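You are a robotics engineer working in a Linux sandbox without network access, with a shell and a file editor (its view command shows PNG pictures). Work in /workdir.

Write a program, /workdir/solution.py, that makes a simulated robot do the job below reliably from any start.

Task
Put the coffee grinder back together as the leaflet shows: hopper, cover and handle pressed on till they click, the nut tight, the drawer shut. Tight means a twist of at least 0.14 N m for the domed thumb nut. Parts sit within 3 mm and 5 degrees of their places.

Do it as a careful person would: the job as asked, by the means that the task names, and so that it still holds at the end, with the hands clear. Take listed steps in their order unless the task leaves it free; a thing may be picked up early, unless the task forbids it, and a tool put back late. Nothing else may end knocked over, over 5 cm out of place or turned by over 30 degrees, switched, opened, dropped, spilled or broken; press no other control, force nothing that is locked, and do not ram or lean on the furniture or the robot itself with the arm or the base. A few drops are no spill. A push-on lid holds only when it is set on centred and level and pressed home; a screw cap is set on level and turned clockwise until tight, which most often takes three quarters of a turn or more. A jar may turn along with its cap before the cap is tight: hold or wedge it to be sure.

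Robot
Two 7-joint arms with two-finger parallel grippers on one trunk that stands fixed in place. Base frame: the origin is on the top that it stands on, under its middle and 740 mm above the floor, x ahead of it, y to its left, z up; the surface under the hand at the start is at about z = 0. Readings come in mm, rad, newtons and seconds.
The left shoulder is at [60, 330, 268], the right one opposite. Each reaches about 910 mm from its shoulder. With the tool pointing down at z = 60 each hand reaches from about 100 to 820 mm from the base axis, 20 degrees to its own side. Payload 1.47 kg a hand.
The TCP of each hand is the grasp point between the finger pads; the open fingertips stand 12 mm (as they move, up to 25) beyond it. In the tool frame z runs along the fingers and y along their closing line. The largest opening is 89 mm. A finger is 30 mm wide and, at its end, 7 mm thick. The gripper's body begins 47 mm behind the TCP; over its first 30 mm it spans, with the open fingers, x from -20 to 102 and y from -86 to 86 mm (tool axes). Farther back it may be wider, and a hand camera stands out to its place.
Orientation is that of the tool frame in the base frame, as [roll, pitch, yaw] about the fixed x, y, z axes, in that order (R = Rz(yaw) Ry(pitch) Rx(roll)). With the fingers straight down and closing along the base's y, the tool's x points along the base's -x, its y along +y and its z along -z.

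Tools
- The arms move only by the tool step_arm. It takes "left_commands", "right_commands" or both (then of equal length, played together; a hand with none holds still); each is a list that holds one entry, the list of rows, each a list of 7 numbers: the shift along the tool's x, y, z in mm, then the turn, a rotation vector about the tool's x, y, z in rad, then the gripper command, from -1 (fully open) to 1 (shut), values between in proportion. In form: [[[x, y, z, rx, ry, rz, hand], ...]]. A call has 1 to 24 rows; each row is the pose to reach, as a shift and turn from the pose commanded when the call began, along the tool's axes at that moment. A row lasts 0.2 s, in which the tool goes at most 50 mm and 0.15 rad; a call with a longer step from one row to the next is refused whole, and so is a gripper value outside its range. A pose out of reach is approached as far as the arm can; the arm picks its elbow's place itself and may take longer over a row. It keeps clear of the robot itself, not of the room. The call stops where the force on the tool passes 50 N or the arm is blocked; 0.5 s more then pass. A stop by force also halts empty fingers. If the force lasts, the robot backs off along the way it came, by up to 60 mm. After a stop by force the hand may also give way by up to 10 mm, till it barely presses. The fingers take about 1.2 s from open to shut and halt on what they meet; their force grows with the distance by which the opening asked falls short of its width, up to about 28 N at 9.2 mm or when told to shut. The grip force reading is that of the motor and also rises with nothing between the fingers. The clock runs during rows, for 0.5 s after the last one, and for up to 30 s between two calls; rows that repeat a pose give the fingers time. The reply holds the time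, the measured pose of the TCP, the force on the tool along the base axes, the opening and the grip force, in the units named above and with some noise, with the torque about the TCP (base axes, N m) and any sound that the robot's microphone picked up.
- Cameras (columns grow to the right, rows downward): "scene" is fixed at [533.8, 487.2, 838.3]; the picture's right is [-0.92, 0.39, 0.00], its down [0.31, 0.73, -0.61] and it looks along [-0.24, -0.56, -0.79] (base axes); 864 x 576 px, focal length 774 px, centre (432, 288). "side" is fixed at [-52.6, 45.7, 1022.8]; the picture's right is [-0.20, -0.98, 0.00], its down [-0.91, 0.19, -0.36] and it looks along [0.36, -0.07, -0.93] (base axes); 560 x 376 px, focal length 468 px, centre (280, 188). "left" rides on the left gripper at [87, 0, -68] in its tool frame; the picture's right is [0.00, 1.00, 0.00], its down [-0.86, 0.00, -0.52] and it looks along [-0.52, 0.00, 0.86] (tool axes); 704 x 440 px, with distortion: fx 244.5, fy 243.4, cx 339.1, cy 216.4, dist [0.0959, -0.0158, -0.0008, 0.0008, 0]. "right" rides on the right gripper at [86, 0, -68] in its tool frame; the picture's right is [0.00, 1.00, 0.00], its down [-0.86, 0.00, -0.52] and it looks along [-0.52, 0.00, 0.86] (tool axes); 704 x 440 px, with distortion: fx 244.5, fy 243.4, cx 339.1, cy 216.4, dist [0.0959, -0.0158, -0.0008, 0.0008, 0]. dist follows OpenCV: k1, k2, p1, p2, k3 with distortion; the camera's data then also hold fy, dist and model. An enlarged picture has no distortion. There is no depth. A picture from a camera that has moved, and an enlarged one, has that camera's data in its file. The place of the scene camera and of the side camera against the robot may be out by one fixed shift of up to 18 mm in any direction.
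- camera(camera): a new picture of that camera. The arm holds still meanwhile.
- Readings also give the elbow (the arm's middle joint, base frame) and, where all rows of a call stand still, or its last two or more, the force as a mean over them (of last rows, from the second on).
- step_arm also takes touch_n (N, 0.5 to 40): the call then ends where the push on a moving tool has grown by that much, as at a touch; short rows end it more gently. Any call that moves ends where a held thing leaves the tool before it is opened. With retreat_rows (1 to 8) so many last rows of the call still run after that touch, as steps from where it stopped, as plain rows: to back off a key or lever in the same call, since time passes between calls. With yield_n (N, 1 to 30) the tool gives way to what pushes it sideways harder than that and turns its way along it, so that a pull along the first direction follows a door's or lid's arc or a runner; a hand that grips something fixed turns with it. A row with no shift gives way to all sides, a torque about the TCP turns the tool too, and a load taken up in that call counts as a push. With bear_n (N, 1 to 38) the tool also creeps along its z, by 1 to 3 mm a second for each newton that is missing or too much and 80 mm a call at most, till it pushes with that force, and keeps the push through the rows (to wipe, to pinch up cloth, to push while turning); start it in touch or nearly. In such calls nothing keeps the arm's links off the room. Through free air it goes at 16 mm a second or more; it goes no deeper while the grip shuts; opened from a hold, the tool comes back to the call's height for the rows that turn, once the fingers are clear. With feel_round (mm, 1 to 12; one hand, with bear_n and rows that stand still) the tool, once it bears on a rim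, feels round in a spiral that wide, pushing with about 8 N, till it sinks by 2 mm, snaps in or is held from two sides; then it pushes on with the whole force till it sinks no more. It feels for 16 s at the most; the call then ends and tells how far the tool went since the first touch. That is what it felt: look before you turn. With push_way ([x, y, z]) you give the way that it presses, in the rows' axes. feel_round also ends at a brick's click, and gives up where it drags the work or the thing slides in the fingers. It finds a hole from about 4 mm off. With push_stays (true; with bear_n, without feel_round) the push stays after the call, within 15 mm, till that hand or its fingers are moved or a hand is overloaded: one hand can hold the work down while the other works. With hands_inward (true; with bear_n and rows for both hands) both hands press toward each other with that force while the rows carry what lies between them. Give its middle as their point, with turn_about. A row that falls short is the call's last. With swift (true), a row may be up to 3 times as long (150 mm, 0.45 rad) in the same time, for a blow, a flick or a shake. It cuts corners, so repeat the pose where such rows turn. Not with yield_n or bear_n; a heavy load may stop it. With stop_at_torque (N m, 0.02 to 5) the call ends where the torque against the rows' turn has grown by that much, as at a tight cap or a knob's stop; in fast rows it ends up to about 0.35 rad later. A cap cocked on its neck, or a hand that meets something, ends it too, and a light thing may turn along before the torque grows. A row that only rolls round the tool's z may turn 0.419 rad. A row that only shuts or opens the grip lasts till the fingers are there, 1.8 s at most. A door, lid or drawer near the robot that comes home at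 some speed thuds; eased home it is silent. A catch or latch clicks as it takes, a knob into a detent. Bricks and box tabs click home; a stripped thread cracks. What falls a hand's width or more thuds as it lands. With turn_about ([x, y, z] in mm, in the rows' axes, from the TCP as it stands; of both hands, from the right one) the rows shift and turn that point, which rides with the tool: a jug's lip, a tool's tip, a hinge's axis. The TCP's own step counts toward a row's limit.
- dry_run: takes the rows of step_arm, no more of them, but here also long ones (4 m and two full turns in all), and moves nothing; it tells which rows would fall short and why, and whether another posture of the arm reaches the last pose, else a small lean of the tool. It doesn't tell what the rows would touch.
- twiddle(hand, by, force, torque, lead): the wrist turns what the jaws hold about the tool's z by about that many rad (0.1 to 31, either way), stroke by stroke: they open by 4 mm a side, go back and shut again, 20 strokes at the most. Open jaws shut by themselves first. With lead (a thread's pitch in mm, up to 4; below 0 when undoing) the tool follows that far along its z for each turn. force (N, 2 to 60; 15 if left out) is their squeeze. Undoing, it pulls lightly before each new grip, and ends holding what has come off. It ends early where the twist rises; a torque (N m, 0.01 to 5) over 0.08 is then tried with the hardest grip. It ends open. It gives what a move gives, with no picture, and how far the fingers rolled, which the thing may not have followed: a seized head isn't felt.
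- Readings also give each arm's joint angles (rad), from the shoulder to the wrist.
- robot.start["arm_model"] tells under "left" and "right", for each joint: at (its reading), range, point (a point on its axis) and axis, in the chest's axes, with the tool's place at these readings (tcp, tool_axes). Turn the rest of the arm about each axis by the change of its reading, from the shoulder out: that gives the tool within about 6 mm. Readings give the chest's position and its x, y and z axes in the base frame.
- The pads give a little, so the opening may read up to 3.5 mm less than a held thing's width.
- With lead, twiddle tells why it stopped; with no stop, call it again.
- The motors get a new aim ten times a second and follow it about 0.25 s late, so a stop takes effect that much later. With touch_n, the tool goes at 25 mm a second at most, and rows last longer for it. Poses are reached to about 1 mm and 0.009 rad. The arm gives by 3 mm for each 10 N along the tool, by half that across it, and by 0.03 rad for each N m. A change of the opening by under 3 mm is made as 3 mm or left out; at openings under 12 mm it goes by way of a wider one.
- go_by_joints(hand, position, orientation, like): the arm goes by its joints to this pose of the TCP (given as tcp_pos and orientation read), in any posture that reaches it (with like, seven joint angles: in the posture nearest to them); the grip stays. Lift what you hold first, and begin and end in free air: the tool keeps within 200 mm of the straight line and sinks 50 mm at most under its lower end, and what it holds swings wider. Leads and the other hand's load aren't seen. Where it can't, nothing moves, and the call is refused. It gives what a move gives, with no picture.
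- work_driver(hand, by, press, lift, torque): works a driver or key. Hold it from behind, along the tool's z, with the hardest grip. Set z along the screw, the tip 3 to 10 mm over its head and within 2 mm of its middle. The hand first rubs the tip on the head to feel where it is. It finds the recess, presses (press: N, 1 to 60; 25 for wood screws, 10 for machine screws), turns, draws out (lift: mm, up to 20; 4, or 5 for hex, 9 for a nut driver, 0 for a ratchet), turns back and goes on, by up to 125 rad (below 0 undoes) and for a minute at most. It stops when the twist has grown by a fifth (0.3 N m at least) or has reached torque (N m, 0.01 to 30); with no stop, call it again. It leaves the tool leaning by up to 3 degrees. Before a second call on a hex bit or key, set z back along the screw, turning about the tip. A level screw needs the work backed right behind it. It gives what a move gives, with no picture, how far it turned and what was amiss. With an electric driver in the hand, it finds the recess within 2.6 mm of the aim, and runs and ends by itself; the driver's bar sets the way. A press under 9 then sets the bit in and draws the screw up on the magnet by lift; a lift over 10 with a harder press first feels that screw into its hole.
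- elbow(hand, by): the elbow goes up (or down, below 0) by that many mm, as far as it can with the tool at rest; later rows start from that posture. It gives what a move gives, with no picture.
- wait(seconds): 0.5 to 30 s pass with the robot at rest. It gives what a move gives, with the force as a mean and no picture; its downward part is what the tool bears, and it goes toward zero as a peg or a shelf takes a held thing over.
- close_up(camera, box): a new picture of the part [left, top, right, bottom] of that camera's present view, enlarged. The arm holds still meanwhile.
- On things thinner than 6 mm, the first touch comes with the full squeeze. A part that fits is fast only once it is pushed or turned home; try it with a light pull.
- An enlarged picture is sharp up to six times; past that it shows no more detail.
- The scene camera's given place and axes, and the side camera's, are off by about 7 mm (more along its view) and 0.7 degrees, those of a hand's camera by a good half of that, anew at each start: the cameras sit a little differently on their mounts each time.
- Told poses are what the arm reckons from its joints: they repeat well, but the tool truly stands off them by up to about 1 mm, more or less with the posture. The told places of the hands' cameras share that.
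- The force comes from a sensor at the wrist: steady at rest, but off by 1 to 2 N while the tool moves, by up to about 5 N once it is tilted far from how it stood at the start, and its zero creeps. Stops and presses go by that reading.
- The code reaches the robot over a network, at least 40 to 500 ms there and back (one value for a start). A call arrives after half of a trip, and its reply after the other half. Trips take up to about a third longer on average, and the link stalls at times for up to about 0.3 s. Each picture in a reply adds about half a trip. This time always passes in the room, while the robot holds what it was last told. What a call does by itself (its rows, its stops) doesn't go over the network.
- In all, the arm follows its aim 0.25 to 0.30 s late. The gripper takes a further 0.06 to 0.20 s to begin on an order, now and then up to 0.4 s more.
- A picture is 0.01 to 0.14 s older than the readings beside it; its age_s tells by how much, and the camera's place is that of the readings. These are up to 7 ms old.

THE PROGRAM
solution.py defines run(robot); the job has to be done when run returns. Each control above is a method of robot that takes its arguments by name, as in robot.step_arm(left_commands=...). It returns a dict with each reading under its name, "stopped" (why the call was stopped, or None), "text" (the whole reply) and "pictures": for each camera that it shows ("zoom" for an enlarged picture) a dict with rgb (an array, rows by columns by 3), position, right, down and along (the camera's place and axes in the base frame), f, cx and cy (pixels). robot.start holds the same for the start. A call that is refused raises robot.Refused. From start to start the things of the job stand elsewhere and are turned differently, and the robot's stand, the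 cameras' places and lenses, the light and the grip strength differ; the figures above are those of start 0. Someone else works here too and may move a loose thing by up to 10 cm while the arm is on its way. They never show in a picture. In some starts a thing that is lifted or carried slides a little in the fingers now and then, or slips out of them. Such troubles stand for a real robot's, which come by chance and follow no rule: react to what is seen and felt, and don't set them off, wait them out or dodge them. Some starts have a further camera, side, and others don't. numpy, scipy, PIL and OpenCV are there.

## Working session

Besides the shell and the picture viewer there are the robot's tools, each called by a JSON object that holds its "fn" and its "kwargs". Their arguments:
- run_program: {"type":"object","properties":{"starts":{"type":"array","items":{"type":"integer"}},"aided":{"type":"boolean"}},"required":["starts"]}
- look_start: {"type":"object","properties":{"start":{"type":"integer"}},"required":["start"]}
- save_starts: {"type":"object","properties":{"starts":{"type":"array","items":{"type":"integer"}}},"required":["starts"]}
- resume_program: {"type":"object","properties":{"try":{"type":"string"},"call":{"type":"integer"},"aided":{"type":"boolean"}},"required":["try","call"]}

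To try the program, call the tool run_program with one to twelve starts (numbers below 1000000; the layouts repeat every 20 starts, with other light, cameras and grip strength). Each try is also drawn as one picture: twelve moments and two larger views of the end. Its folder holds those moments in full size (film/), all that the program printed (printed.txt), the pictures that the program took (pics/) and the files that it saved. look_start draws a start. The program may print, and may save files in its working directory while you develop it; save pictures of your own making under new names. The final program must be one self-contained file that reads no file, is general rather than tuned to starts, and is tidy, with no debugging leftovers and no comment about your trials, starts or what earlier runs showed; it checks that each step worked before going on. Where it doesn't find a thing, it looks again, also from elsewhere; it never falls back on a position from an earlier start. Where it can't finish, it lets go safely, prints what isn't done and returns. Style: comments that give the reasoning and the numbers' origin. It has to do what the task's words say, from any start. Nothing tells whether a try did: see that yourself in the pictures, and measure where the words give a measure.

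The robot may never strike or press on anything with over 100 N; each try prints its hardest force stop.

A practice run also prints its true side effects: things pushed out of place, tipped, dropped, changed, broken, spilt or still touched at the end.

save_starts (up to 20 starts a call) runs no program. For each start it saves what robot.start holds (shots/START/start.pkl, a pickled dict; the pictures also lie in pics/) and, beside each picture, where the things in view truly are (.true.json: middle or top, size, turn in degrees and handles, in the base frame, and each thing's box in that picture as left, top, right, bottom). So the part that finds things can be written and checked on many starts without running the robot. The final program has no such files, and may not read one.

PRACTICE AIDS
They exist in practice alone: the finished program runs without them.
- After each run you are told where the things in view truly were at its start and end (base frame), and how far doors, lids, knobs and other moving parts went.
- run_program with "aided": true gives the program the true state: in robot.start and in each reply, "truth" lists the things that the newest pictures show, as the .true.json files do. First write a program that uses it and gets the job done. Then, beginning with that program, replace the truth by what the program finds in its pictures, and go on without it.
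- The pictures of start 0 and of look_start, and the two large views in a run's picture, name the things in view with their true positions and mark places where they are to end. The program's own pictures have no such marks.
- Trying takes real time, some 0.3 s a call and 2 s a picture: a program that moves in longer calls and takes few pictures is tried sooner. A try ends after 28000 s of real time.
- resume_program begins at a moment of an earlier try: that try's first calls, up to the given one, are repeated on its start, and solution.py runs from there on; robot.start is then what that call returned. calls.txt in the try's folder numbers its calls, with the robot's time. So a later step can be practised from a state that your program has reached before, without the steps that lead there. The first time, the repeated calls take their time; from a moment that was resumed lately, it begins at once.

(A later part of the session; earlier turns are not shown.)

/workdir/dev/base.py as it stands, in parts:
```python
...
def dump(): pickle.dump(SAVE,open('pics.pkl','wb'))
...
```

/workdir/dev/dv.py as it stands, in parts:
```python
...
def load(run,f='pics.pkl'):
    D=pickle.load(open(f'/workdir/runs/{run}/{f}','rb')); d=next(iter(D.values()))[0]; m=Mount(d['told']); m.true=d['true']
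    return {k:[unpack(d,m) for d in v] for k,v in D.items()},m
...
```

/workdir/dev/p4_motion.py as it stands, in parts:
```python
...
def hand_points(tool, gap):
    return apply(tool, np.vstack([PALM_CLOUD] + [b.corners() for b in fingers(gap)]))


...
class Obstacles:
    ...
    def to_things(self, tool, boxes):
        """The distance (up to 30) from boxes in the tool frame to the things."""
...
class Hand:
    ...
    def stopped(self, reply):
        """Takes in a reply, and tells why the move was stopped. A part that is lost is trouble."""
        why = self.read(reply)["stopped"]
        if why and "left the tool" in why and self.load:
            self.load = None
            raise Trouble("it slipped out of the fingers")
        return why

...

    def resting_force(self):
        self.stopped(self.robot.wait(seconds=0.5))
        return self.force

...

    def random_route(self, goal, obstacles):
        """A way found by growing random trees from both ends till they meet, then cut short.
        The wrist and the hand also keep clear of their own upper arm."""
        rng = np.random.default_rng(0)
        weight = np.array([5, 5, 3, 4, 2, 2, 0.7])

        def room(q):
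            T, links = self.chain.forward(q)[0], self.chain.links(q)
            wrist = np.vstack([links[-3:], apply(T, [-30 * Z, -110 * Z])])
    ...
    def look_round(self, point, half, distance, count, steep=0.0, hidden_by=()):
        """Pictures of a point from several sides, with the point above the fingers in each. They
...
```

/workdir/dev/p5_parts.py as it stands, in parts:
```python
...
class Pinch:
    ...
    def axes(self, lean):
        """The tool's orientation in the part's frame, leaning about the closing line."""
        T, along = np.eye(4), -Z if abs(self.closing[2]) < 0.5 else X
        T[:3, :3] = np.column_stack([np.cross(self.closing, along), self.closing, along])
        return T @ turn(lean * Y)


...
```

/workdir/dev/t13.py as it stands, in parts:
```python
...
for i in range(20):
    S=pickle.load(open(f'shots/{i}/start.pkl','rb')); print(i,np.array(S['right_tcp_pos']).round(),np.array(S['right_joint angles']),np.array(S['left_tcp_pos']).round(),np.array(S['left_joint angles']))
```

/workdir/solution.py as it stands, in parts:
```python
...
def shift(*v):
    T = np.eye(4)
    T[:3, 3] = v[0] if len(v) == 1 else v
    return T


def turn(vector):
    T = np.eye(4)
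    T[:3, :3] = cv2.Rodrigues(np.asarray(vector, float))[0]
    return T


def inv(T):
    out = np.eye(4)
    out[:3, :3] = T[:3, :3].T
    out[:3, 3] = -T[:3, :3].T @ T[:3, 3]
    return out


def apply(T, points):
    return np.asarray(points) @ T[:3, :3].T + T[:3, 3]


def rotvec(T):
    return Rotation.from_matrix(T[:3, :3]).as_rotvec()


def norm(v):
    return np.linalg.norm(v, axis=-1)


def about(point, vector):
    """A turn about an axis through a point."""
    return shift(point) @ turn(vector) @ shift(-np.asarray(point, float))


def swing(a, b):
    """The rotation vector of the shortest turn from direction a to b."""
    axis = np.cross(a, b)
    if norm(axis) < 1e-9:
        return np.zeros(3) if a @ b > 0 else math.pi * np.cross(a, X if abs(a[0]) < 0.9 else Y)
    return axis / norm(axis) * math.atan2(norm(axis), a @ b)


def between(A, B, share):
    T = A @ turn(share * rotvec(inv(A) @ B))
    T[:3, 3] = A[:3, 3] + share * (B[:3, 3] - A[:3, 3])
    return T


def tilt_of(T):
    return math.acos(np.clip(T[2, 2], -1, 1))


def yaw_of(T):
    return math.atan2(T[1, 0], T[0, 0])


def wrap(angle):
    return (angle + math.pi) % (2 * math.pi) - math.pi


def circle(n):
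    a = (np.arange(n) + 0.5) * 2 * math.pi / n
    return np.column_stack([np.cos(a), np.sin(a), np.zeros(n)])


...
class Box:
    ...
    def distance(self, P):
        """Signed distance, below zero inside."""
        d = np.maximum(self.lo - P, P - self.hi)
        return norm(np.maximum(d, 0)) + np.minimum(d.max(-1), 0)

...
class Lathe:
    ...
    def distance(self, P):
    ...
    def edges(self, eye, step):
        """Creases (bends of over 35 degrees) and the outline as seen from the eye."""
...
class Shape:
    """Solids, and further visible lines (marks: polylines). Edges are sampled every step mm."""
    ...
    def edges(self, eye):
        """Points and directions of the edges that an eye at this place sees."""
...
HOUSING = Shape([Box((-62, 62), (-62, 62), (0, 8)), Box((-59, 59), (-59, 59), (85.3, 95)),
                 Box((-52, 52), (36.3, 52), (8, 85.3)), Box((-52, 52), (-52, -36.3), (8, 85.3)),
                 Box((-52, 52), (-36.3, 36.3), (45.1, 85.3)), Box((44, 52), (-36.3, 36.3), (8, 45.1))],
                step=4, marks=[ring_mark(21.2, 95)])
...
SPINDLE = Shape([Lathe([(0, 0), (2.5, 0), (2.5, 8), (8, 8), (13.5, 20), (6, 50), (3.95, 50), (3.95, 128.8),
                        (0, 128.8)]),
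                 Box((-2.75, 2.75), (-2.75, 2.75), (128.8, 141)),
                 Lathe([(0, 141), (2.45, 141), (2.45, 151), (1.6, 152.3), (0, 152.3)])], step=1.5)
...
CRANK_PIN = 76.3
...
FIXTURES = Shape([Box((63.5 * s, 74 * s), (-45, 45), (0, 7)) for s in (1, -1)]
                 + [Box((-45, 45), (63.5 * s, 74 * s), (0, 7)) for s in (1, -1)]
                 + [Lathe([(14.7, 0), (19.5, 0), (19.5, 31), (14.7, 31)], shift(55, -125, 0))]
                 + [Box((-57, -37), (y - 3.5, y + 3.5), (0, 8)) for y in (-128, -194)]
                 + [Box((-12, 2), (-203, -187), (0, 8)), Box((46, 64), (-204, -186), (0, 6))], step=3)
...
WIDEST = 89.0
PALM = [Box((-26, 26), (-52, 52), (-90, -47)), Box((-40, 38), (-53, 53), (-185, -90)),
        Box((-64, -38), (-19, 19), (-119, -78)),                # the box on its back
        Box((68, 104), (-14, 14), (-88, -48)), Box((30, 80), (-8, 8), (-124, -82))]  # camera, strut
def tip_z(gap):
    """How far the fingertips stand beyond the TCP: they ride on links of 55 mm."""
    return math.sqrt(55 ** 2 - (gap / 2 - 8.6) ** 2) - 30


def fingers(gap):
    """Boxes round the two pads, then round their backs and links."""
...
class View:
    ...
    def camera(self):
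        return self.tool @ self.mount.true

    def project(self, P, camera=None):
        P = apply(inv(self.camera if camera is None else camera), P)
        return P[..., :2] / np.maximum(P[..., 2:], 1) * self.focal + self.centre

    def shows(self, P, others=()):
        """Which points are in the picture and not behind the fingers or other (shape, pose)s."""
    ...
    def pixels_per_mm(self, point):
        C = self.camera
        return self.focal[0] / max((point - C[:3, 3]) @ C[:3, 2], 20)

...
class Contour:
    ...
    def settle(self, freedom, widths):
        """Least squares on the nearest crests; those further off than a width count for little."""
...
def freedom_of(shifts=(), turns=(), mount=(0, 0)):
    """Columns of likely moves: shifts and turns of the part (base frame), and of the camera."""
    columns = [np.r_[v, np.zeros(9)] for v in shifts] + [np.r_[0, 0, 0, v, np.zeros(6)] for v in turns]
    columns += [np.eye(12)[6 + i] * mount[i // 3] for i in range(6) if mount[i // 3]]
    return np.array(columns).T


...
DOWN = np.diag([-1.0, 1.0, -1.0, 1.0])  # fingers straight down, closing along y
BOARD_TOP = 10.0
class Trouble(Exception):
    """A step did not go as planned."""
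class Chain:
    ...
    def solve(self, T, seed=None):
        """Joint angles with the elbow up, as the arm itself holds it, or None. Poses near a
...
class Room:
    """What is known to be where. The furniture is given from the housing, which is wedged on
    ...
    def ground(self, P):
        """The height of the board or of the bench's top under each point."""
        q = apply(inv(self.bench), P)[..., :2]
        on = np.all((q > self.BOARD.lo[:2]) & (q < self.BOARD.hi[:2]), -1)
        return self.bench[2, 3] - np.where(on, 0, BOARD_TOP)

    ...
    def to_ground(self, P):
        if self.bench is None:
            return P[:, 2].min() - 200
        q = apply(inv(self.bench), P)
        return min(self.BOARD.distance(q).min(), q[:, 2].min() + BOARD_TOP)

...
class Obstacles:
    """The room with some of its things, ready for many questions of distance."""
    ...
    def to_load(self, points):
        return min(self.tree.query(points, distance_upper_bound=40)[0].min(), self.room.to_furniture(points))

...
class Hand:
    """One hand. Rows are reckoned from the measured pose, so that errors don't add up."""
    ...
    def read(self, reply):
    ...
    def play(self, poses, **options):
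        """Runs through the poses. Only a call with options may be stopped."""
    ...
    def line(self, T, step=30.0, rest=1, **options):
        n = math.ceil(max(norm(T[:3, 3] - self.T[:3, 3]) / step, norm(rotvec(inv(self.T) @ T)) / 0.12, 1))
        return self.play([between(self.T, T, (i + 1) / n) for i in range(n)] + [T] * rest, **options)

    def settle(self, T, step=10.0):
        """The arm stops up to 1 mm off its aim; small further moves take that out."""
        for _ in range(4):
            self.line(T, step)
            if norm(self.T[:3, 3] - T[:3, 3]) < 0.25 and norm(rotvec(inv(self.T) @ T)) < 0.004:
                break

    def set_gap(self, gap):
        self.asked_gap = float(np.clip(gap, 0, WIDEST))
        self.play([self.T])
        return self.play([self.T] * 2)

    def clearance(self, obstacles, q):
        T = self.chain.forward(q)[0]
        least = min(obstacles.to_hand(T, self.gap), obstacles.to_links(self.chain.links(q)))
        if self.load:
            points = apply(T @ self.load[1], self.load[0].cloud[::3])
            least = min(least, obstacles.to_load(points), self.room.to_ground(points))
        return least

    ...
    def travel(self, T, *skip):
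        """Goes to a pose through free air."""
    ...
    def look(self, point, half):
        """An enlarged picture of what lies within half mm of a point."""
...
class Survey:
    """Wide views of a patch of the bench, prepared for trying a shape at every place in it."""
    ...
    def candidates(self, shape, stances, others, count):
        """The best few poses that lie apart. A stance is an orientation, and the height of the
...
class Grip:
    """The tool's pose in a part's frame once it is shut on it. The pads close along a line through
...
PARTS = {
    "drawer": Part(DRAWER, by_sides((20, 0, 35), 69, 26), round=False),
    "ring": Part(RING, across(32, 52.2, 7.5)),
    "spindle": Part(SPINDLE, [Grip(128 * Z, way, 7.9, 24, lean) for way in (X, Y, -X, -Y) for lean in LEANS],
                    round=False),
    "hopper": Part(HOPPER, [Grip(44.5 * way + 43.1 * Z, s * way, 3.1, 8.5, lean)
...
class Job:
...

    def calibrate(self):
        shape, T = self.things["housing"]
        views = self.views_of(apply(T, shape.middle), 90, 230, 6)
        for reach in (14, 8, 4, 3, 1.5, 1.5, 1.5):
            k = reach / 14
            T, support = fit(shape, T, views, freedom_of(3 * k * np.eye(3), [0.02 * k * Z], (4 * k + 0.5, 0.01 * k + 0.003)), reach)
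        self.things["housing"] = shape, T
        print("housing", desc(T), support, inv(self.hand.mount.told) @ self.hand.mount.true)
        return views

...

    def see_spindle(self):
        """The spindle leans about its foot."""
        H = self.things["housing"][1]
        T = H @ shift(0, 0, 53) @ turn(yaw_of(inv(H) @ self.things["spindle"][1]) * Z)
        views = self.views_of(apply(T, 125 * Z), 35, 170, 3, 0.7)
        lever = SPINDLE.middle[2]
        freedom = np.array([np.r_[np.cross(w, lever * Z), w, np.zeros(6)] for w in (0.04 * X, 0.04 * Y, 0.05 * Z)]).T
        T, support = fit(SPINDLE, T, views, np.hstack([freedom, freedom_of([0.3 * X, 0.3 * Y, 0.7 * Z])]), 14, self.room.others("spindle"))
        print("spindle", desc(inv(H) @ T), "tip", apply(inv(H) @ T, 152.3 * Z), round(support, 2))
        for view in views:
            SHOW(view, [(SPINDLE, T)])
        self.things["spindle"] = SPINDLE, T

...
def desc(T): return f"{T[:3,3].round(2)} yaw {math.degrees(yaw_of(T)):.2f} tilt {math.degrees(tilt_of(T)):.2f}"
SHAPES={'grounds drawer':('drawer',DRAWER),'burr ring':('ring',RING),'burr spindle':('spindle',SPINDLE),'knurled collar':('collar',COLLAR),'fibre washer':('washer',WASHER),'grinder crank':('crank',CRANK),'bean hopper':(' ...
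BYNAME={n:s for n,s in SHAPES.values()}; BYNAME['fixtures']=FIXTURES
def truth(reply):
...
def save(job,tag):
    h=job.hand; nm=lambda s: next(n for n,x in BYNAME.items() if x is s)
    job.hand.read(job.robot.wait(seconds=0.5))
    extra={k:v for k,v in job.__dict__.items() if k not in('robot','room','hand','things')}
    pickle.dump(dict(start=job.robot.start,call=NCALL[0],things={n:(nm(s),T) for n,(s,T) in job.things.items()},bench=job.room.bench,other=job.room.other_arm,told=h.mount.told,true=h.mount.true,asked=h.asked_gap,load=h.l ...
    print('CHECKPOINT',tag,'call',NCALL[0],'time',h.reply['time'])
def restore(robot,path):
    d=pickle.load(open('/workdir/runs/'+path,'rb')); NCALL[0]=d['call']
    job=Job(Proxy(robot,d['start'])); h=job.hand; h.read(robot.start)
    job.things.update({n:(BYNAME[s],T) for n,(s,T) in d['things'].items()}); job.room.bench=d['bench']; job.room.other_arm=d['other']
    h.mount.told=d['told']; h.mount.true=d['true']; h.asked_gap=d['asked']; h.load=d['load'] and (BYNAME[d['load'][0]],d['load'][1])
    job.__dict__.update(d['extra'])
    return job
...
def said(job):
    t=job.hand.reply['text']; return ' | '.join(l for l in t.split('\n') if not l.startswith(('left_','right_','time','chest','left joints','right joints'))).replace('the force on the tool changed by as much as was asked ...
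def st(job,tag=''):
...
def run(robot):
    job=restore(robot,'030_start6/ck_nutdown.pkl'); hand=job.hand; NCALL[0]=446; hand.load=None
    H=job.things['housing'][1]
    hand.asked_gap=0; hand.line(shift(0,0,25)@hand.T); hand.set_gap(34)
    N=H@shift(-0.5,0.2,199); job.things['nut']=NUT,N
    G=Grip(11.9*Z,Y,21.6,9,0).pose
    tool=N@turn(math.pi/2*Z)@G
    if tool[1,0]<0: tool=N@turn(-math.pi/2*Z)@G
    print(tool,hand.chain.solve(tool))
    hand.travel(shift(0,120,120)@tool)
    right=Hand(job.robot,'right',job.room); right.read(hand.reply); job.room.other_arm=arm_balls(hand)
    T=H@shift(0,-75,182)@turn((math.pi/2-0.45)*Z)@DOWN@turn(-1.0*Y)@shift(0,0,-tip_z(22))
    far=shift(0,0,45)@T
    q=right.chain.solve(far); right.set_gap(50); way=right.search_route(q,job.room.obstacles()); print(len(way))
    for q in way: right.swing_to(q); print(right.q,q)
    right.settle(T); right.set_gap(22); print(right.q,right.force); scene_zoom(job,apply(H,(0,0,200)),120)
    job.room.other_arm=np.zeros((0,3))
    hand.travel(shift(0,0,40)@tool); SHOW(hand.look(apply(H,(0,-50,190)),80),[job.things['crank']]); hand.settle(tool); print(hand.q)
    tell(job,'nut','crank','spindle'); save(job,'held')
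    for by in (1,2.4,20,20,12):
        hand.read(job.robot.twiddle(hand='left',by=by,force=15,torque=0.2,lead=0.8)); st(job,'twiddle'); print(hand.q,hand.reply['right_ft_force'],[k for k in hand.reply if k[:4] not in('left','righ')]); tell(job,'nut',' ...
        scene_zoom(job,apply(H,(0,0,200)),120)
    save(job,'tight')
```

```bash
cd /workdir; cat > dev/p6_handling.py <<'E'


# ============================================================================
# Finding, picking up and setting down. The left arm has the room for all of it;
# the right one is hemmed in by the side wall and only holds the crank.
# ============================================================================

YAWS = wrap(np.arange(24) * math.pi / 12)
HOVER = 45.0
# A fit's support is 0.25 to 0.6 for a part seen close up, and under 0.15 for chance edges.
SURE = 0.2


class Handling:
    def __init__(self, robot):
        self.robot, self.room = robot, Room()
        self.hand, self.helper = Hand(robot, "left", self.room), Hand(robot, "right", self.room)
        self.hand.other, self.helper.other = self.helper, self.hand
        self.things = self.room.things
        self.last_seen = {}
        self.held = None      # the name and grip of what was picked up
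        self.bias = None      # how the single view from the hand misjudges its pose
        self.keep_free = []   # (shape, pose)s of spaces where nothing may be put down

    def pose(self, name):
        return self.things[name][1]

    def note(self, name, T):
        self.things[name] = PARTS[name].shape, T
        self.last_seen[name] = apply(T, PARTS[name].shape.middle)[:2]

    # ---- Finding

    def survey(self, centres):
        views = [view for centre in centres
                 for view in self.hand.look_round(np.r_[centre, 15], 150, 340, 3, steep=0.76)]
        return Survey(views, np.min(centres, 0) - 150, np.max(centres, 0) + 150)

    def cells(self, wide=False):
        """Middles of patches that cover the board and the bench round it, and a ring further out."""
        places = ([(-290, 110), (-290, -130), (-60, -330), (-170, 400), (-20, 370), (150, 290)] if wide else
                  [(20, 220), (-170, 220), (-170, 0), (20, 0), (20, -220), (-170, -220)])
        return self.room.bench[:2, 3] + places

    def fit_freely(self, name, T, views, reach, finest):
        """The support and pose of a part fitted in all six directions; none inside another thing."""
        part, others = PARTS[name], self.room.others(name)
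        x, y, z = T[:3, :3].T
        turns = [0.07 * x, 0.07 * y] + ([] if part.round else [0.05 * z])
        T, support = fit(part.shape, T, views, freedom_of(2.5 * np.eye(3), turns), reach, others, finest)
        return support, T

    def matches(self, survey, name, thorough):
        """(support, pose) for the places that look most like a part, the best first."""
        shape, others, found = PARTS[name].shape, self.room.others(name), []
        stances = list(survey.stances(self.room, PARTS[name], thorough))
        for _, T in survey.candidates(shape, stances, self.room.others(name, "fixtures"), 5):
            middle = apply(T, shape.middle)
            views = [view for view in survey.views if view.shows(middle + [5 * Z], others).all()]
            views.sort(key=lambda view: -view.pixels_per_mm(middle))
            if len(views) > 1:
                support, T = self.fit_freely(name, T, views[:5], 8, 3)
                # No part lies within another one, or in the ground.
                points = apply(T, shape.cloud[::5])
                depths = np.min([other.distance(apply(inv(P), points)) for other, P in others]
                                + [points[:, 2] - self.room.ground(points)], 0)
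                inner = [norm(apply(P, other.middle)[:2] - middle[:2]) < 0.5 * other.radius
                         for other, P in self.room.others(name, "fixtures")]
                if np.mean(depths < -3) < 0.15 and not any(inner):
                    found.append((support, T))
        return sorted(found, key=lambda f: -f[0])

    def take_stock(self, names):
        """Finds these parts roughly, so that the arm can keep clear of them."""
        survey = self.survey(self.cells())
        for name in names:
            self.things.pop(name, None)
        for name in names:
            found = self.matches(survey, name, False)
            if not found or found[0][0] < SURE:
                found += self.matches(survey, name, True)
            if found and max(support for support, _ in found) > 0.11:
                self.note(name, max(found, key=lambda f: f[0])[1])

    def look_closely(self, name, T):
        """Measures a part that should be about at this pose. Tells whether it is there."""
        shape = PARTS[name].shape
        middle, half = apply(T, shape.middle), shape.radius + 22
        self.things[name] = shape, T
        views = self.hand.look_round(middle, half, 165 + shape.radius, 3, 0.5, self.room.others(name))
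        del self.things[name]
        support, T = self.fit_freely(name, T, views, 9, 1.5)
        if support < 1.5 * SURE and middle[2] < 70:
            for _, other in self.matches(Survey(views, middle[:2] - 36, middle[:2] + 36), name, True)[:2]:
                support, T = max((support, T), self.fit_freely(name, other, views, 3, 1.5), key=lambda f: f[0])
        if support < SURE:
            return False
        self.note(name, self.levelled(name, T, views, support))
        return True

    def levelled(self, name, T, views, support):
        """A part that stands nearly level on the ground or on a rest (6 or 8 mm high) does so exactly."""
        part = PARTS[name]
        level = about(apply(T, part.shape.middle), swing(T[:3, 2], Z)) @ T
        gaps = self.room.ground(T[:3, 3]) + np.array([0, 6, 8]) - level[2, 3]
        gap = gaps[np.abs(gaps).argmin()]
        if tilt_of(T) * part.shape.radius < 2 and abs(gap) < 1.5:
            freedom = freedom_of([X, Y, 0.05 * Z], [] if part.round else [0.01 * Z])
            level, level_support = fit(part.shape, shift(gap * Z) @ level, views, freedom, 1.5, self.room.others(name))
            if level_support > 0.8 * support:
                return level
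        return T

    def locate(self, name):
        """Looks where the part should be, then round there, then all over the bench."""
        if name in self.things and self.look_closely(name, self.pose(name)):
            return
        near = [[self.last_seen[name]]] if name in self.last_seen else []
        for centres in near + [self.cells(), self.cells(wide=True)]:
            for support, T in self.matches(self.survey(centres), name, True)[:2]:
                if support > 0.1 and self.look_closely(name, T):
                    return
        raise Trouble(f"the {name} can't be found")

    # ---- Picking up

    def grips(self, name):
        """The grips that the hand can take on a part as it lies, from above, the best first."""
        hand, (shape, T) = self.hand, self.things[name]
        obstacles, itself = hand.obstacles(name), Obstacles(self.room, [(shape, T)])
        down, found = -T[2, :3], []
        for pinch in PARTS[name].pinches:
            sides = apply(T, pinch.point + np.outer((1, -1), pinch.closing) * (pinch.width / 2 + 8))
            height = apply(T, pinch.point)[2] - self.room.ground(sides).max()
            for lean in pinch.leans:
                if pinch.axes(lean)[:3, 2] @ down < 0.5:
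                    continue
                grip = Grip(pinch, lean, down, height)
                tool = T @ grip.pose
                if grip.cost > 20 or self.room.to_ground(hand_points(tool, grip.width)) < 0.3:
                    continue
                strain = hand.strain(tool, grip.gap, obstacles)
                if strain == math.inf:
                    grip.gap = min(grip.width + 8, WIDEST)
                    strain = hand.strain(tool, grip.gap, obstacles) + 1
                if (strain < math.inf and itself.to_things(tool, fingers(grip.width)[2:] + PALM) > 0.5
                        and all(itself.to_things(shift(h * Z) @ tool, fingers(grip.gap)) > 0.5 for h in (0, 8, 18))
                        and all(hand.strain(shift(h * Z) @ tool, grip.gap, obstacles) < math.inf
                                for h in (20, HOVER))):
                    grip.cost += strain
                    found.append(grip)
        return sorted(found, key=lambda grip: grip.cost)

    def go_over(self, tool, gap, height=HOVER):
        if gap < self.hand.gap:
            self.hand.set_gap(gap)
        self.hand.travel(shift(height * Z) @ tool)
        if self.hand.asked_gap != gap:
            self.hand.set_gap(gap)

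    def pick(self, name, grip):
        hand, (shape, T) = self.hand, self.things[name]
        self.go_over(T @ grip.pose, grip.gap)
        # Someone may have moved it while the arm was on its way.
        view = hand.look(apply(T, shape.middle), shape.radius + 8)
        freedom = freedom_of([1.5 * X, 1.5 * Y], [] if PARTS[name].round else [0.02 * Z])
        seen, support = fit(shape, T, [view], freedom, 5, self.room.others(name))
        if support < 0.6 * SURE or norm(apply(seen, shape.middle) - apply(T, shape.middle)) > 3.5:
            raise Trouble(f"the {name} is no longer where it was")
        tool = between(T, seen, 0.6) @ grip.pose
        hand.settle(shift(HOVER * Z) @ tool)
        if hand.line(tool, 5, touch=6):
            raise Trouble(f"the fingers met something beside the {name}")
        hand.settle(tool)
        hand.set_gap(0)
        if not grip.width - 4.5 < hand.gap < grip.width + 3.5:
            raise Trouble(f"the fingers missed the {name}")
        del self.things[name]
        self.held, hand.load = (name, grip), (shape, inv(grip.pose))
        self.bias = grip.pose @ self.seen_in_hand()[0]
        self.rise()

    def seen_in_hand(self):
        """One view can't tell how far off a part is, so the fit allows only what a slip would do:
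        a slide along the part's height, and a turn between the pads."""
        hand, (shape, held) = self.hand, self.hand.load
        T = hand.T @ held
        middle, up, closing = apply(T, shape.middle), T[:3, 2], hand.T[:3, 1]
        lever, sideways = middle - apply(hand.T, 15 * Z), np.cross(closing, up)
        turns = np.array([np.r_[np.cross(w, lever), w, np.zeros(6)] for w in (0.07 * closing, 0.015 * sideways)]).T
        freedom = np.hstack([freedom_of([2.5 * up, 0.3 * closing, 0.15 * sideways]), turns])
        T, support = fit(shape, T, [hand.look(middle, shape.radius + 6)], freedom, 8, self.room.others())
        return inv(hand.T) @ T, support

    def check_load(self):
        """Compares the part in the hand with how it looked there before it was lifted."""
        hand, (shape, held), (name, grip) = self.hand, self.hand.load, self.held
        seen, support = self.seen_in_hand()
        if hand.gap < grip.width - 5 or (support < 0.04 and grip.width < 6):
            hand.load = None
            raise Trouble(f"the {name} is no longer in the fingers")
        seen = seen @ inv(self.bias)
        if support > 0.5 * SURE and norm(apply(seen, shape.cloud) - apply(held, shape.cloud)).max() > 0.8:
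            hand.load = shape, seen

    def rise(self):
        """Straight up, till the hand and its load are clear of what they were close to."""
        hand, obstacles, top = self.hand, self.hand.obstacles(), self.hand.T
        for height in (20, HOVER, 60, 80, 110, 140):
            T = shift(height * Z) @ hand.T
            q = hand.chain.solve(T, hand.q)
            if q is None:
                break
            top = T
            if height >= HOVER and hand.clearance(obstacles, q)[0] > 12:
                break
        hand.line(top, 12)

    def fetch(self, name, goal_for):
        """Picks a part up with a grip for which goal_for gives a goal, and returns that. Where there
        is none, the part is first set down in a handier place and stance."""
        for _ in range(4):
            grips = self.grips(name)
            for grip in grips:
                goal = goal_for(grip)
                if goal is not None:
                    self.pick(name, grip)
                    return goal
            self.move_aside(name, grips)
        raise Trouble(f"there is no good grip on the {name}")

    # ---- Setting down

    def free_goal(self, name, grips):
        """A grip and a pose to go with it: in a free place, in the part's handiest stance."""
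        hand, part = self.hand, PARTS[name]
        obstacles = hand.obstacles(name)
        taken = Obstacles(self.room, self.room.others(name) + self.keep_free)
        places = np.array([(x, y, 0.0) for x in range(-260, 90, 20) for y in range(-200, 300, 20)])
        # The middle of the board's left half is where the arm has most freedom.
        from_best = norm(places - (-110, 120, 0))
        places = apply(self.room.bench, places)
        places[:, 2] = self.room.ground(places)
        level = np.ptp(self.room.ground(places[:, None] + circle(12) * (0.8 * part.shape.radius + 8)), axis=1) == 0
        room = np.minimum(taken.tree.query(places + 10 * Z)[0] - part.shape.radius, 45)
        places = places[level][np.argsort((0.06 * from_best - room)[level])[:40:4]]
        for rest, grip in itertools.product(part.rests, grips):
            side = np.cross(Z, grip.pose[:3, 1])
            downs = [rest[2] * Z + s * rest[0] * side for s in (1, -1)] if part.round else [rest]
            down = max(downs, key=lambda d: d @ grip.pose[:3, 2])
            if down @ grip.pose[:3, 2] < 0.5:
                continue
            stance = turn(swing(down, -Z)) @ shift(-part.shape.middle)
            stance = shift(-apply(stance, part.shape.cloud)[:, 2].min() * Z) @ stance
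            if hand_points(stance @ grip.pose, grip.width)[:, 2].min() < 0.3:
                continue
            for place in places:
                found = []
                for yaw in YAWS[::2]:
                    goal = shift(place) @ turn(yaw * Z) @ stance
                    if taken.to_load(apply(goal, part.shape.cloud[::3])) > 10:
                        cost = 0 if part.round else 0.5 * abs(wrap(yaw - yaw_of(part.home)))
                        found.append((cost + self.strain_along(goal @ grip.pose, grip, (0, HOVER), obstacles), goal))
                cost, goal = min(found + [(math.inf, None)], key=lambda f: f[0])
                if cost < math.inf:
                    return grip, goal
        raise Trouble(f"there is no way to move the {name} to a free place")

    def strain_along(self, tool, grip, heights, obstacles):
        """The cost of setting a part down from these heights and letting go of it."""
        cost = 0
        for height in heights:
            cost += self.hand.strain(shift(height * Z) @ tool, min(grip.width + 12, WIDEST), obstacles, 0.3)
            if cost == math.inf:
                break
        return cost

    def move_aside(self, name, grips):
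        grip, goal = self.free_goal(name, grips)
        self.pick(name, grip)
        self.put_down(goal)
        self.locate(name)

    def put_down(self, goal):
        hand = self.hand
        hand.travel(shift(HOVER * Z) @ goal @ inv(hand.load[1]))
        self.check_load()
        tool = goal @ inv(hand.load[1])
        hand.line(shift(20 * Z) @ tool, 12)
        if not hand.line(shift(5 * Z) @ tool, 4, touch=4):
            hand.line(shift(-5 * Z) @ tool, 1, touch=3)
        self.release()

    def release(self):
        hand, (name, grip) = self.hand, self.held
        self.note(name, hand.T @ hand.load[1])
        self.held = hand.load = None
        hand.set_gap(grip.width + 12)
        self.rise()

    def feed(self, start, end, play, seat=1.8):
        """Moves the held part gently from one pose to the other, and on till it rests, which it has
        to do within seat mm of the end. Where it catches earlier it gives way to a sideways push,
        or else tries places round about, play mm apart."""
        hand = self.hand
        way = end[:3, 3] - start[:3, 3]
        length, way = norm(way), way / norm(way)
        # The pads centre the part along their closing line, so it is more likely off across that.
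        across = np.cross(hand.T[:3, 1], way)
        across /= norm(across)
        pattern = [play * (a * across + b * np.cross(way, across)) for a, b in (
            (1, 0), (-1, 0), (0, 1), (0, -1), (2, 0), (-2, 0), (1, 1), (-1, -1), (1, -1), (-1, 1), (3, 0), (-3, 0),
            (0, 2), (0, -2))]

        def tool(depth, offset):
            return shift(offset + depth * way) @ start @ inv(hand.load[1])

        hand.settle(tool(0, 0))
        zero, offset, ledge = hand.resting_force(), np.zeros(3), -math.inf
        for _ in range(30):
            touched = hand.line(tool(length + 3, offset), 0.9, touch=2.5)
            depth = ((hand.T @ hand.load[1])[:3, 3] - start[:3, 3]) @ way
            if depth > length - seat or not touched:
                return
            push = hand.resting_force() - zero
            if norm(push) < 1:
                continue
            hand.line(shift(-2.5 * way) @ hand.T)
            sideways = push - (push @ way) * way
            if norm(sideways) > max(1.5, -0.7 * push @ way):
                offset = offset + 0.6 * play * sideways / norm(sideways)
            else:
                if depth > ledge + 2.5:
                    ledge, tries = depth, [offset + step for step in pattern]
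                if not tries:
                    break
                offset = tries.pop(0)
            hand.settle(tool(depth - 2, offset), 3)
        hand.line(tool(-8, offset), 8)
        raise Trouble(f"the {self.held[0]} does not go in")

    def recover(self):
        """Leaves the hand empty and in free air, and what it held on the bench."""
        hand = self.hand
        if self.held and hand.load:
            self.rise()
            self.put_down(self.free_goal(self.held[0], [self.held[1]])[1])
            return
        if self.held:
            self.last_seen[self.held[0]] = hand.T[:2, 3]
            self.held = None
        if hand.asked_gap == 0:
            hand.set_gap(hand.gap + 14)
        self.rise()
E
cat > dev/p7_job.py <<'E'


# ============================================================================
# The job, in the leaflet's order
# ============================================================================

class Job(Handling):
    # The space that the drawer and the fingers round it pass through, from the housing.
    RUNWAY = Shape([Box((-195, -64), (-66, 66), (0, 50))], step=6)

    def __init__(self, robot):
        super().__init__(robot)
        self.clicked = set()
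        self.holding_crank = False

    def home(self, name):
        return self.pose("housing") @ PARTS[name].home

    def in_place(self, name):
        """Hopper, cover and nut stand a little proud till they are pressed or turned home, and the
        loose crank sags. What is threaded on the spindle shares its play."""
        off = inv(self.home(name)) @ self.pose(name)
        proud = {"hopper": 1.5, "cover": 1.5, "nut": 5.5, "handle": 6}.get(name, 0)
        return (norm(off[:2, 3]) < (8 if name == "handle" else 3.5) and -2 < off[2, 3] < 2 + proud
                and tilt_of(off) < (0.14 if PARTS[name].shape.radius < 25 or name == "crank" else 0.06))

    # ---- Getting ready

    def park_helper(self):
        """High up beside its shoulder. An arm that is beyond the side wall is in no one's way."""
        if self.helper.T[1, 3] > -480:
            self.helper.line(shift(280, -280, 600) @ DOWN, 40)

    def find_housing(self):
        for centre in np.array([(380, -70), (380, 110), (300, -190)]):
            views = self.hand.look_round(np.r_[centre, 50], 220, 430, 3, steep=0.76)
            survey = Survey(views, centre - 200, centre + 200)
            stances = [(turn(yaw * Z)[:3, :3], np.full(len(survey.xy), BOARD_TOP)) for yaw in (-0.1, 0, 0.1)]
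            for _, T in survey.candidates(HOUSING, stances, [], 2):
                T, support = fit(HOUSING, T, views, freedom_of([5 * X, 5 * Y, 4 * Z], [0.03 * Z]), 14, finest=3)
                if support > 0.1:
                    T[2, 3] = BOARD_TOP
                    self.set_bench(T)
                    self.things["spindle"] = SPINDLE, self.room.bench @ shift(55, -125, 0) @ CRANK_WAY
                    return
        raise Trouble("the housing can't be found")

    def set_bench(self, T):
        self.room.bench = shift(T[:3, 3])
        self.things.update(housing=(HOUSING, T), fixtures=(FIXTURES, self.room.bench))

    def calibrate(self):
        """Views of the housing from all sides show its pose and how the camera sits on its mount."""
        T = self.pose("housing")
        views = self.hand.look_round(apply(T, HOUSING.middle), 90, 240, 6, steep=0.5)
        for reach in (14, 8, 4, 3, 1.5, 1.5, 1.5):
            k = reach / 14
            freedom = freedom_of([3 * k * X, 3 * k * Y], [0.02 * k * Z], (4 * k + 0.5, 0.01 * k + 0.003))
            T, support = fit(HOUSING, T, views, freedom, reach)
        if support < 0.12:
            self.hand.mount.true = self.hand.mount.told
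            raise Trouble("the housing is not seen clearly")
        self.set_bench(T)
        self.note("spindle", self.room.bench @ shift(55, -125, 0) @ CRANK_WAY)

    def get_ready(self):
        self.park_helper()
        self.find_housing()
        self.calibrate()
        self.take_stock([name for name in PARTS if name != "spindle"])

    def see_housing(self):
        """It has 1.5 mm of play between its battens."""
        T = self.pose("housing")
        views = self.hand.look_round(apply(T, 70 * Z), 85, 220, 3, steep=0.5)
        T, support = fit(HOUSING, T, views, freedom_of([2 * X, 2 * Y], [0.015 * Z]), 6, self.room.others("housing"))
        if support > 0.1:
            self.set_bench(T)

    def see_spindle(self):
        """It leans about its foot, and its square may have turned."""
        others = self.room.others("spindle")
        start = self.pose("housing") @ shift(0, 0, 53) @ turn(yaw_of(self.pose("spindle")) * Z)
        views = self.hand.look_round(apply(start, 130 * Z), 35, 170, 3, steep=0.5)
        leans = np.array([np.r_[np.cross(w, SPINDLE.middle), w, np.zeros(6)] for w in (X, Y)]).T
        rest = freedom_of([0.3 * X, 0.3 * Y, 0.7 * Z], [0.06 * Z])
        T, _ = fit(SPINDLE, start, views, np.hstack([0.035 * leans, rest]), 12, others)
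        T, support = max((fit(SPINDLE, T @ turn(yaw * Z), views, np.hstack([0.003 * leans, rest]), 1.5, others)
                          for yaw in np.arange(-3, 3) * math.pi / 12), key=lambda f: f[1])
        if support < 0.6 * SURE:
            raise Trouble("the spindle is not seen")
        self.note("spindle", T)

    # ---- The drawer

    def fit_drawer(self):
        self.keep_free = [(self.RUNWAY, self.room.bench)]
        self.locate("drawer")
        if not self.drawer_entered():
            self.clear_runway()
            self.enter_drawer()
            self.locate("drawer")
            if not self.drawer_entered():
                raise Trouble("the drawer is not in its opening")
        self.shut_drawer()
        self.keep_free = []

    def drawer_entered(self):
        off = inv(self.home("drawer")) @ self.pose("drawer")
        return off[0, 3] > -80 and norm(off[1:3, 3]) < 8 and norm(rotvec(off)) < 0.15

    def clear_runway(self):
        def in_the_way(name):
            points = apply(inv(self.room.bench) @ self.pose(name), PARTS[name].shape.cloud)
            return self.RUNWAY.distance(points[points[:, 2] > 5]).min(initial=1) < 0

        for name in sorted(PARTS, key=lambda name: -PARTS[name].shape.cloud[:, 2].max()):
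            if name != "drawer" and name in self.things and in_the_way(name):
                self.locate(name)
                if in_the_way(name):
                    self.move_aside(name, self.grips(name))

    def enter_drawer(self):
        """The fingers leave room to push the drawer 37 mm in; it is held midway up its opening."""
        hand, obstacles = self.hand, self.hand.obstacles("drawer")
        start, end = (self.home("drawer") @ shift(x, 0, -0.7) for x in (-105, -56))

        def goal_for(grip):
            strain = sum(self.strain_along(T @ grip.pose, grip, (0, HOVER), obstacles) for T in (start, end))
            return end if grip.lean < 0.65 and strain < math.inf else None

        self.fetch("drawer", goal_for)
        hand.travel(shift(-4, 0, 30) @ start @ inv(hand.load[1]))
        self.check_load()
        if hand.line(shift(-4, 0, 0) @ start @ inv(hand.load[1]), 5, touch=5):
            raise Trouble("something lies before the housing")
        self.feed(start, shift(-3, 0, 0) @ end, 1.0, seat=6)
        self.release()

    def shut_drawer(self):
        """The fingers' corners push on the front panel, on both sides of its knob."""
        hand, housing = self.hand, self.pose("housing")

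        def tool(x):
            return housing @ shift(x - 58, 0, 28) @ DOWN @ turn(-0.25 * Y) @ shift(15, 0, -tip_z(30))

        out = (inv(self.home("drawer")) @ self.pose("drawer"))[0, 3]
        self.go_over(tool(out - 10), 30)
        if hand.line(tool(out - 10), 5, touch=6):
            raise Trouble("the fingers met something before the drawer")
        for force in (5, 9):
            hand.line(tool(-7), 4, touch=force)
            hand.line(tool(5), 1.2, touch=force)
            if (inv(tool(0)) @ hand.T)[0, 3] < 1:
                break
        hand.line(shift(-14 * X) @ hand.T, 7)
        self.note("drawer", self.home("drawer"))
        self.rise()
        self.see_housing()
        self.locate("drawer")
        if norm((inv(self.home("drawer")) @ self.pose("drawer"))[:2, 3]) > 2:
            raise Trouble("the drawer is not shut")

    # ---- The parts that go in from above

    def lower_in(self, name, top, seat, play, yaws=YAWS, yaw_cost=0.0, most_lean=0.65, short=1.8):
        """Sets a part in. It begins just over the point top, and its underside ends at the pose seat."""
        hand, obstacles = self.hand, self.hand.obstacles(name)
        rise = top[2] - seat[2, 3]

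        def goal_for(grip):
            if grip.lean < most_lean:
                costs = [yaw_cost * abs(yaw) + self.strain_along(seat @ turn(yaw * Z) @ grip.pose, grip,
                                                                 (0, rise + 22, rise / 2), obstacles) for yaw in yaws]
                if min(costs) < math.inf:
                    return seat @ turn(yaws[np.argmin(costs)] * Z)
            return None

        end = self.fetch(name, goal_for)
        start = shift(top + 4 * Z - end[:3, 3]) @ end
        hand.travel(shift(18 * Z) @ start @ inv(hand.load[1]))
        self.check_load()
        self.feed(start, end, play, short)
        return end

    def confirm(self, name):
        self.release()
        self.locate(name)
        if not self.in_place(name):
            raise Trouble(f"the {name} does not sit in its place")

    def still_loose(self, name):
        self.locate(name)
        return not self.in_place(name)

    def on_axis(self, height):
        return apply(self.pose("housing"), height * Z)

    def on_spindle(self, height):
        """The level pose on the leaning spindle at this height over the housing's foot."""
        T = self.pose("spindle")
        return shift(*apply(T, (height - 53) * Z)[:2], self.on_axis(height)[2]) @ turn(yaw_of(T) * Z)

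    def spindle_tip(self):
        return self.on_spindle(53 + SPINDLE_TIP)[:3, 3]

    def fit_ring(self):
        if self.still_loose("ring"):
            self.lower_in("ring", self.on_axis(95), self.home("ring"), 1.5)
            self.confirm("ring")

    def fit_spindle(self):
        """It keeps the turn that it has in its holder, which suits the crank's direction."""
        if self.still_loose("spindle"):
            self.lower_in("spindle", self.on_axis(105), self.home("spindle"), 1.2, yaw_cost=3, most_lean=1.05)
            self.confirm("spindle")

    def fit_hopper(self):
        if self.still_loose("hopper"):
            self.lower_in("hopper", self.on_axis(53 + SPINDLE_TIP), self.home("hopper") @ shift(0, 0, 1.3), 1.5,
                          most_lean=0.85)
            self.confirm("hopper")
        # It clicks only under a centred push, and the spindle stands in its middle: so the hand lies
        # level, with a finger on each side of the rim.
        rim = self.home("hopper") @ shift(0, 0, 44.4)
        self.press("hopper", 82, [rim @ turn(yaw * Z) @ DOWN @ turn((math.pi / 2 - 0.025) * Y)
                                  @ shift(15, 0, 6 - tip_z(82)) for yaw in YAWS], 2.5)

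    def fit_cover(self):
        """It is threaded on the spindle wherever that leans, and brings it upright on the way down."""
        if self.still_loose("cover"):
            self.see_spindle()
            self.lower_in("cover", self.spindle_tip(), self.home("cover") @ shift(0, 0, 1.2), 0.9)
            self.confirm("cover")
        self.see_spindle()
        knob = self.on_spindle(131 + 1.2 + 37)
        self.press("cover", 14, [knob @ turn(yaw * Z) @ DOWN @ shift(0, 0, -tip_z(14)) for yaw in YAWS], 1.5)

    def thread_on(self, name):
        if self.still_loose(name):
            self.see_spindle()
            self.lower_in(name, self.spindle_tip(), self.on_spindle(PARTS[name].home[2, 3]), 0.9)
            self.confirm(name)

    def fit_crank(self):
        """It goes on as the square stands, and is then turned, with the spindle, to its direction."""
        if self.still_loose("crank"):
            self.see_spindle()
            seat = self.on_spindle(PARTS["crank"].home[2, 3])
            off = wrap(4 * yaw_of(inv(seat) @ self.home("crank"))) / 4
            seat = shift(seat[:3, 3]) @ turn((yaw_of(self.home("crank")) - off) * Z)
            self.lower_in("crank", self.spindle_tip(), seat, 0.7, yaws=[0])
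            tool = shift(0.8 * Z) @ self.hand.T
            self.hand.play([about(seat[:3, 3], share * off * Z) @ tool for share in np.linspace(0, 1, 12)])
            self.confirm("crank")

    def press(self, name, gap, tools, step):
        """Pushes straight down from the best of these touching poses till the part clicks. The hand
        gives way sideways, and stays under 38 N: the task puts push fits at up to about 35."""
        if name in self.clicked:
            return
        hand, obstacles = self.hand, self.hand.obstacles(name)
        tool = min(tools, key=lambda T: sum(hand.strain(shift(h * Z) @ T, gap, obstacles) for h in (-2, 15, HOVER)))
        self.go_over(tool, gap)
        hand.settle(shift(5 * Z) @ tool)
        zero, moved, hand.sounds = hand.resting_force(), np.zeros(3), []
        hand.line(shift(-8 * Z) @ tool, 1.2, touch=3)
        push = hand.resting_force() - zero
        while not any("snap" in sound or "click" in sound for sound in hand.sounds):
            if push[2] > 37 or moved[2] < -25:
                break
            move = np.r_[np.clip(push[:2] / 4, -0.6, 0.6), -min(step, max(0.6, (38 - push[2]) / 5))]
            hand.line(shift(move) @ hand.T, rest=2)
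            moved, push = moved + move, hand.force - zero
        else:
            self.clicked.add(name)
        hand.line(shift(4 * Z - moved) @ hand.T, 6)
        self.rise()
        self.locate(name)
        if name not in self.clicked or not self.in_place(name):
            self.clicked.discard(name)
            raise Trouble(f"the {name} has not clicked home")

    # ---- The nut and the handle

    def fit_nut(self):
        if self.still_loose("nut"):
            self.see_spindle()
            self.lower_in("nut", self.spindle_tip(), self.on_spindle(199), 0.8)
            self.confirm("nut")
        self.hold_crank()
        self.tighten()
        self.free_crank()
        self.locate("nut")
        if (inv(self.home("nut")) @ self.pose("nut"))[2, 3] > 2:
            raise Trouble("the nut is not down on the crank")

    def hold_crank(self):
        """The spindle would turn along with the nut, so the right hand straddles the crank's end,
        loosely, so that the nut can draw the crank level. It leans far back to stay under the left
        hand's camera, and a little aside to keep its wrist off the wall."""
        helper, hub = self.helper, self.on_spindle(180.2)[:3, 3]
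        self.locate("crank")
        self.hand.travel(shift(hub + (-40, 170, 110)) @ DOWN)
        straddle = (shift(75, 3, 2) @ turn((math.pi - 0.45) * Z) @ DOWN @ turn(-1.0 * Y) @ shift(0, 0, -tip_z(21)))
        yaws = np.linspace(yaw_of(self.pose("crank")), yaw_of(self.home("crank")), 8)
        tools = [shift(hub) @ turn(yaw * Z) @ straddle for yaw in yaws]
        if helper.gap > 60:
            helper.set_gap(50)
        helper.travel(shift(HOVER * Z) @ tools[0])
        self.holding_crank = True
        if helper.line(tools[0], 4, touch=4):
            raise Trouble("the right hand met the crank")
        helper.settle(tools[0])
        helper.set_gap(21)
        helper.play(tools)
        self.note("crank", shift(hub) @ turn(yaws[-1] * Z))

    def free_crank(self):
        if self.holding_crank:
            self.helper.set_gap(50)
            self.helper.line(shift(HOVER * Z) @ self.helper.T, 12)
            self.holding_crank = False
            self.helper.travel(shift(280, -280, 600) @ DOWN)

    def tighten(self):
        """Some six turns of 0.8 mm. The nut is tried at 0.2 N m, well over the 0.14 that are asked.
        The strokes begin with the camera on the side away from the right hand."""
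        hand, nut = self.hand, self.on_spindle((inv(self.pose("housing")) @ self.pose("nut"))[2, 3])
        tool = shift(nut[:3, 3] + 2.5 * Z) @ turn(-math.pi / 2 * Z) @ DOWN @ shift(0, 0, -tip_z(21.6))
        tool = next((T for T in (tool @ turn(0.2 * i * Z) for i in range(8)) if hand.chain.solve(T) is not None), tool)
        self.go_over(tool, 34)
        if hand.line(tool, 4, touch=5):
            raise Trouble("the fingers met the nut")
        for _ in range(6):
            hand.settle(shift(*tool[:2, 3] - hand.T[:2, 3], 0) @ hand.T)
            reply = self.robot.twiddle(hand="left", by=20, force=15, torque=0.2, lead=0.8)
            why = hand.stopped(reply)
            if why:
                break
            hand.asked_gap = 34
            hand.line(shift(*tool[:2, 3], hand.T[2, 3]) @ shift(-tool[:3, 3]) @ tool)
        hand.set_gap(40)
        self.rise()
        if not why:
            raise Trouble("the nut does not get tight")

    def fit_handle(self):
        if self.still_loose("handle"):
            self.locate("crank")
            pin = self.pose("crank") @ shift(CRANK_PIN, 0, 7)
            self.lower_in("handle", apply(pin, 17 * Z), shift(pin[:3, 3]), 0.8, short=6)
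            self.confirm("handle")
        top = shift(apply(self.pose("handle"), 34.3 * Z))
        self.press("handle", 0, [top @ turn(yaw * Z) @ DOWN @ shift(0, 0, -tip_z(0)) for yaw in YAWS], 1.5)

    # ---- The whole

    def attempt(self, step):
        """Tries a step till it works. A step begins by looking, so it goes on from how things are."""
        for _ in range(6):
            try:
                step()
                return True
            except (Trouble, self.robot.Refused) as trouble:
                print("Trying again:", trouble)
            self.make_safe()
        return False

    def make_safe(self):
        for action in (self.recover, self.recover, self.free_crank):
            try:
                action()
            except (Trouble, self.robot.Refused) as trouble:
                print("While making safe:", trouble)

    def steps(self):
        return [("finding the grinder", self.get_ready), ("drawer", self.fit_drawer), ("burr ring", self.fit_ring),
                ("spindle", self.fit_spindle), ("hopper", self.fit_hopper), ("cover", self.fit_cover),
                ("collar", lambda: self.thread_on("collar")), ("washer", lambda: self.thread_on("washer")),
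                ("crank", self.fit_crank), ("nut", self.fit_nut), ("handle", self.fit_handle)]


def run(robot):
    job = Job(robot)
    steps = job.steps()
    for i, (name, step) in enumerate(steps):
        if not job.attempt(step):
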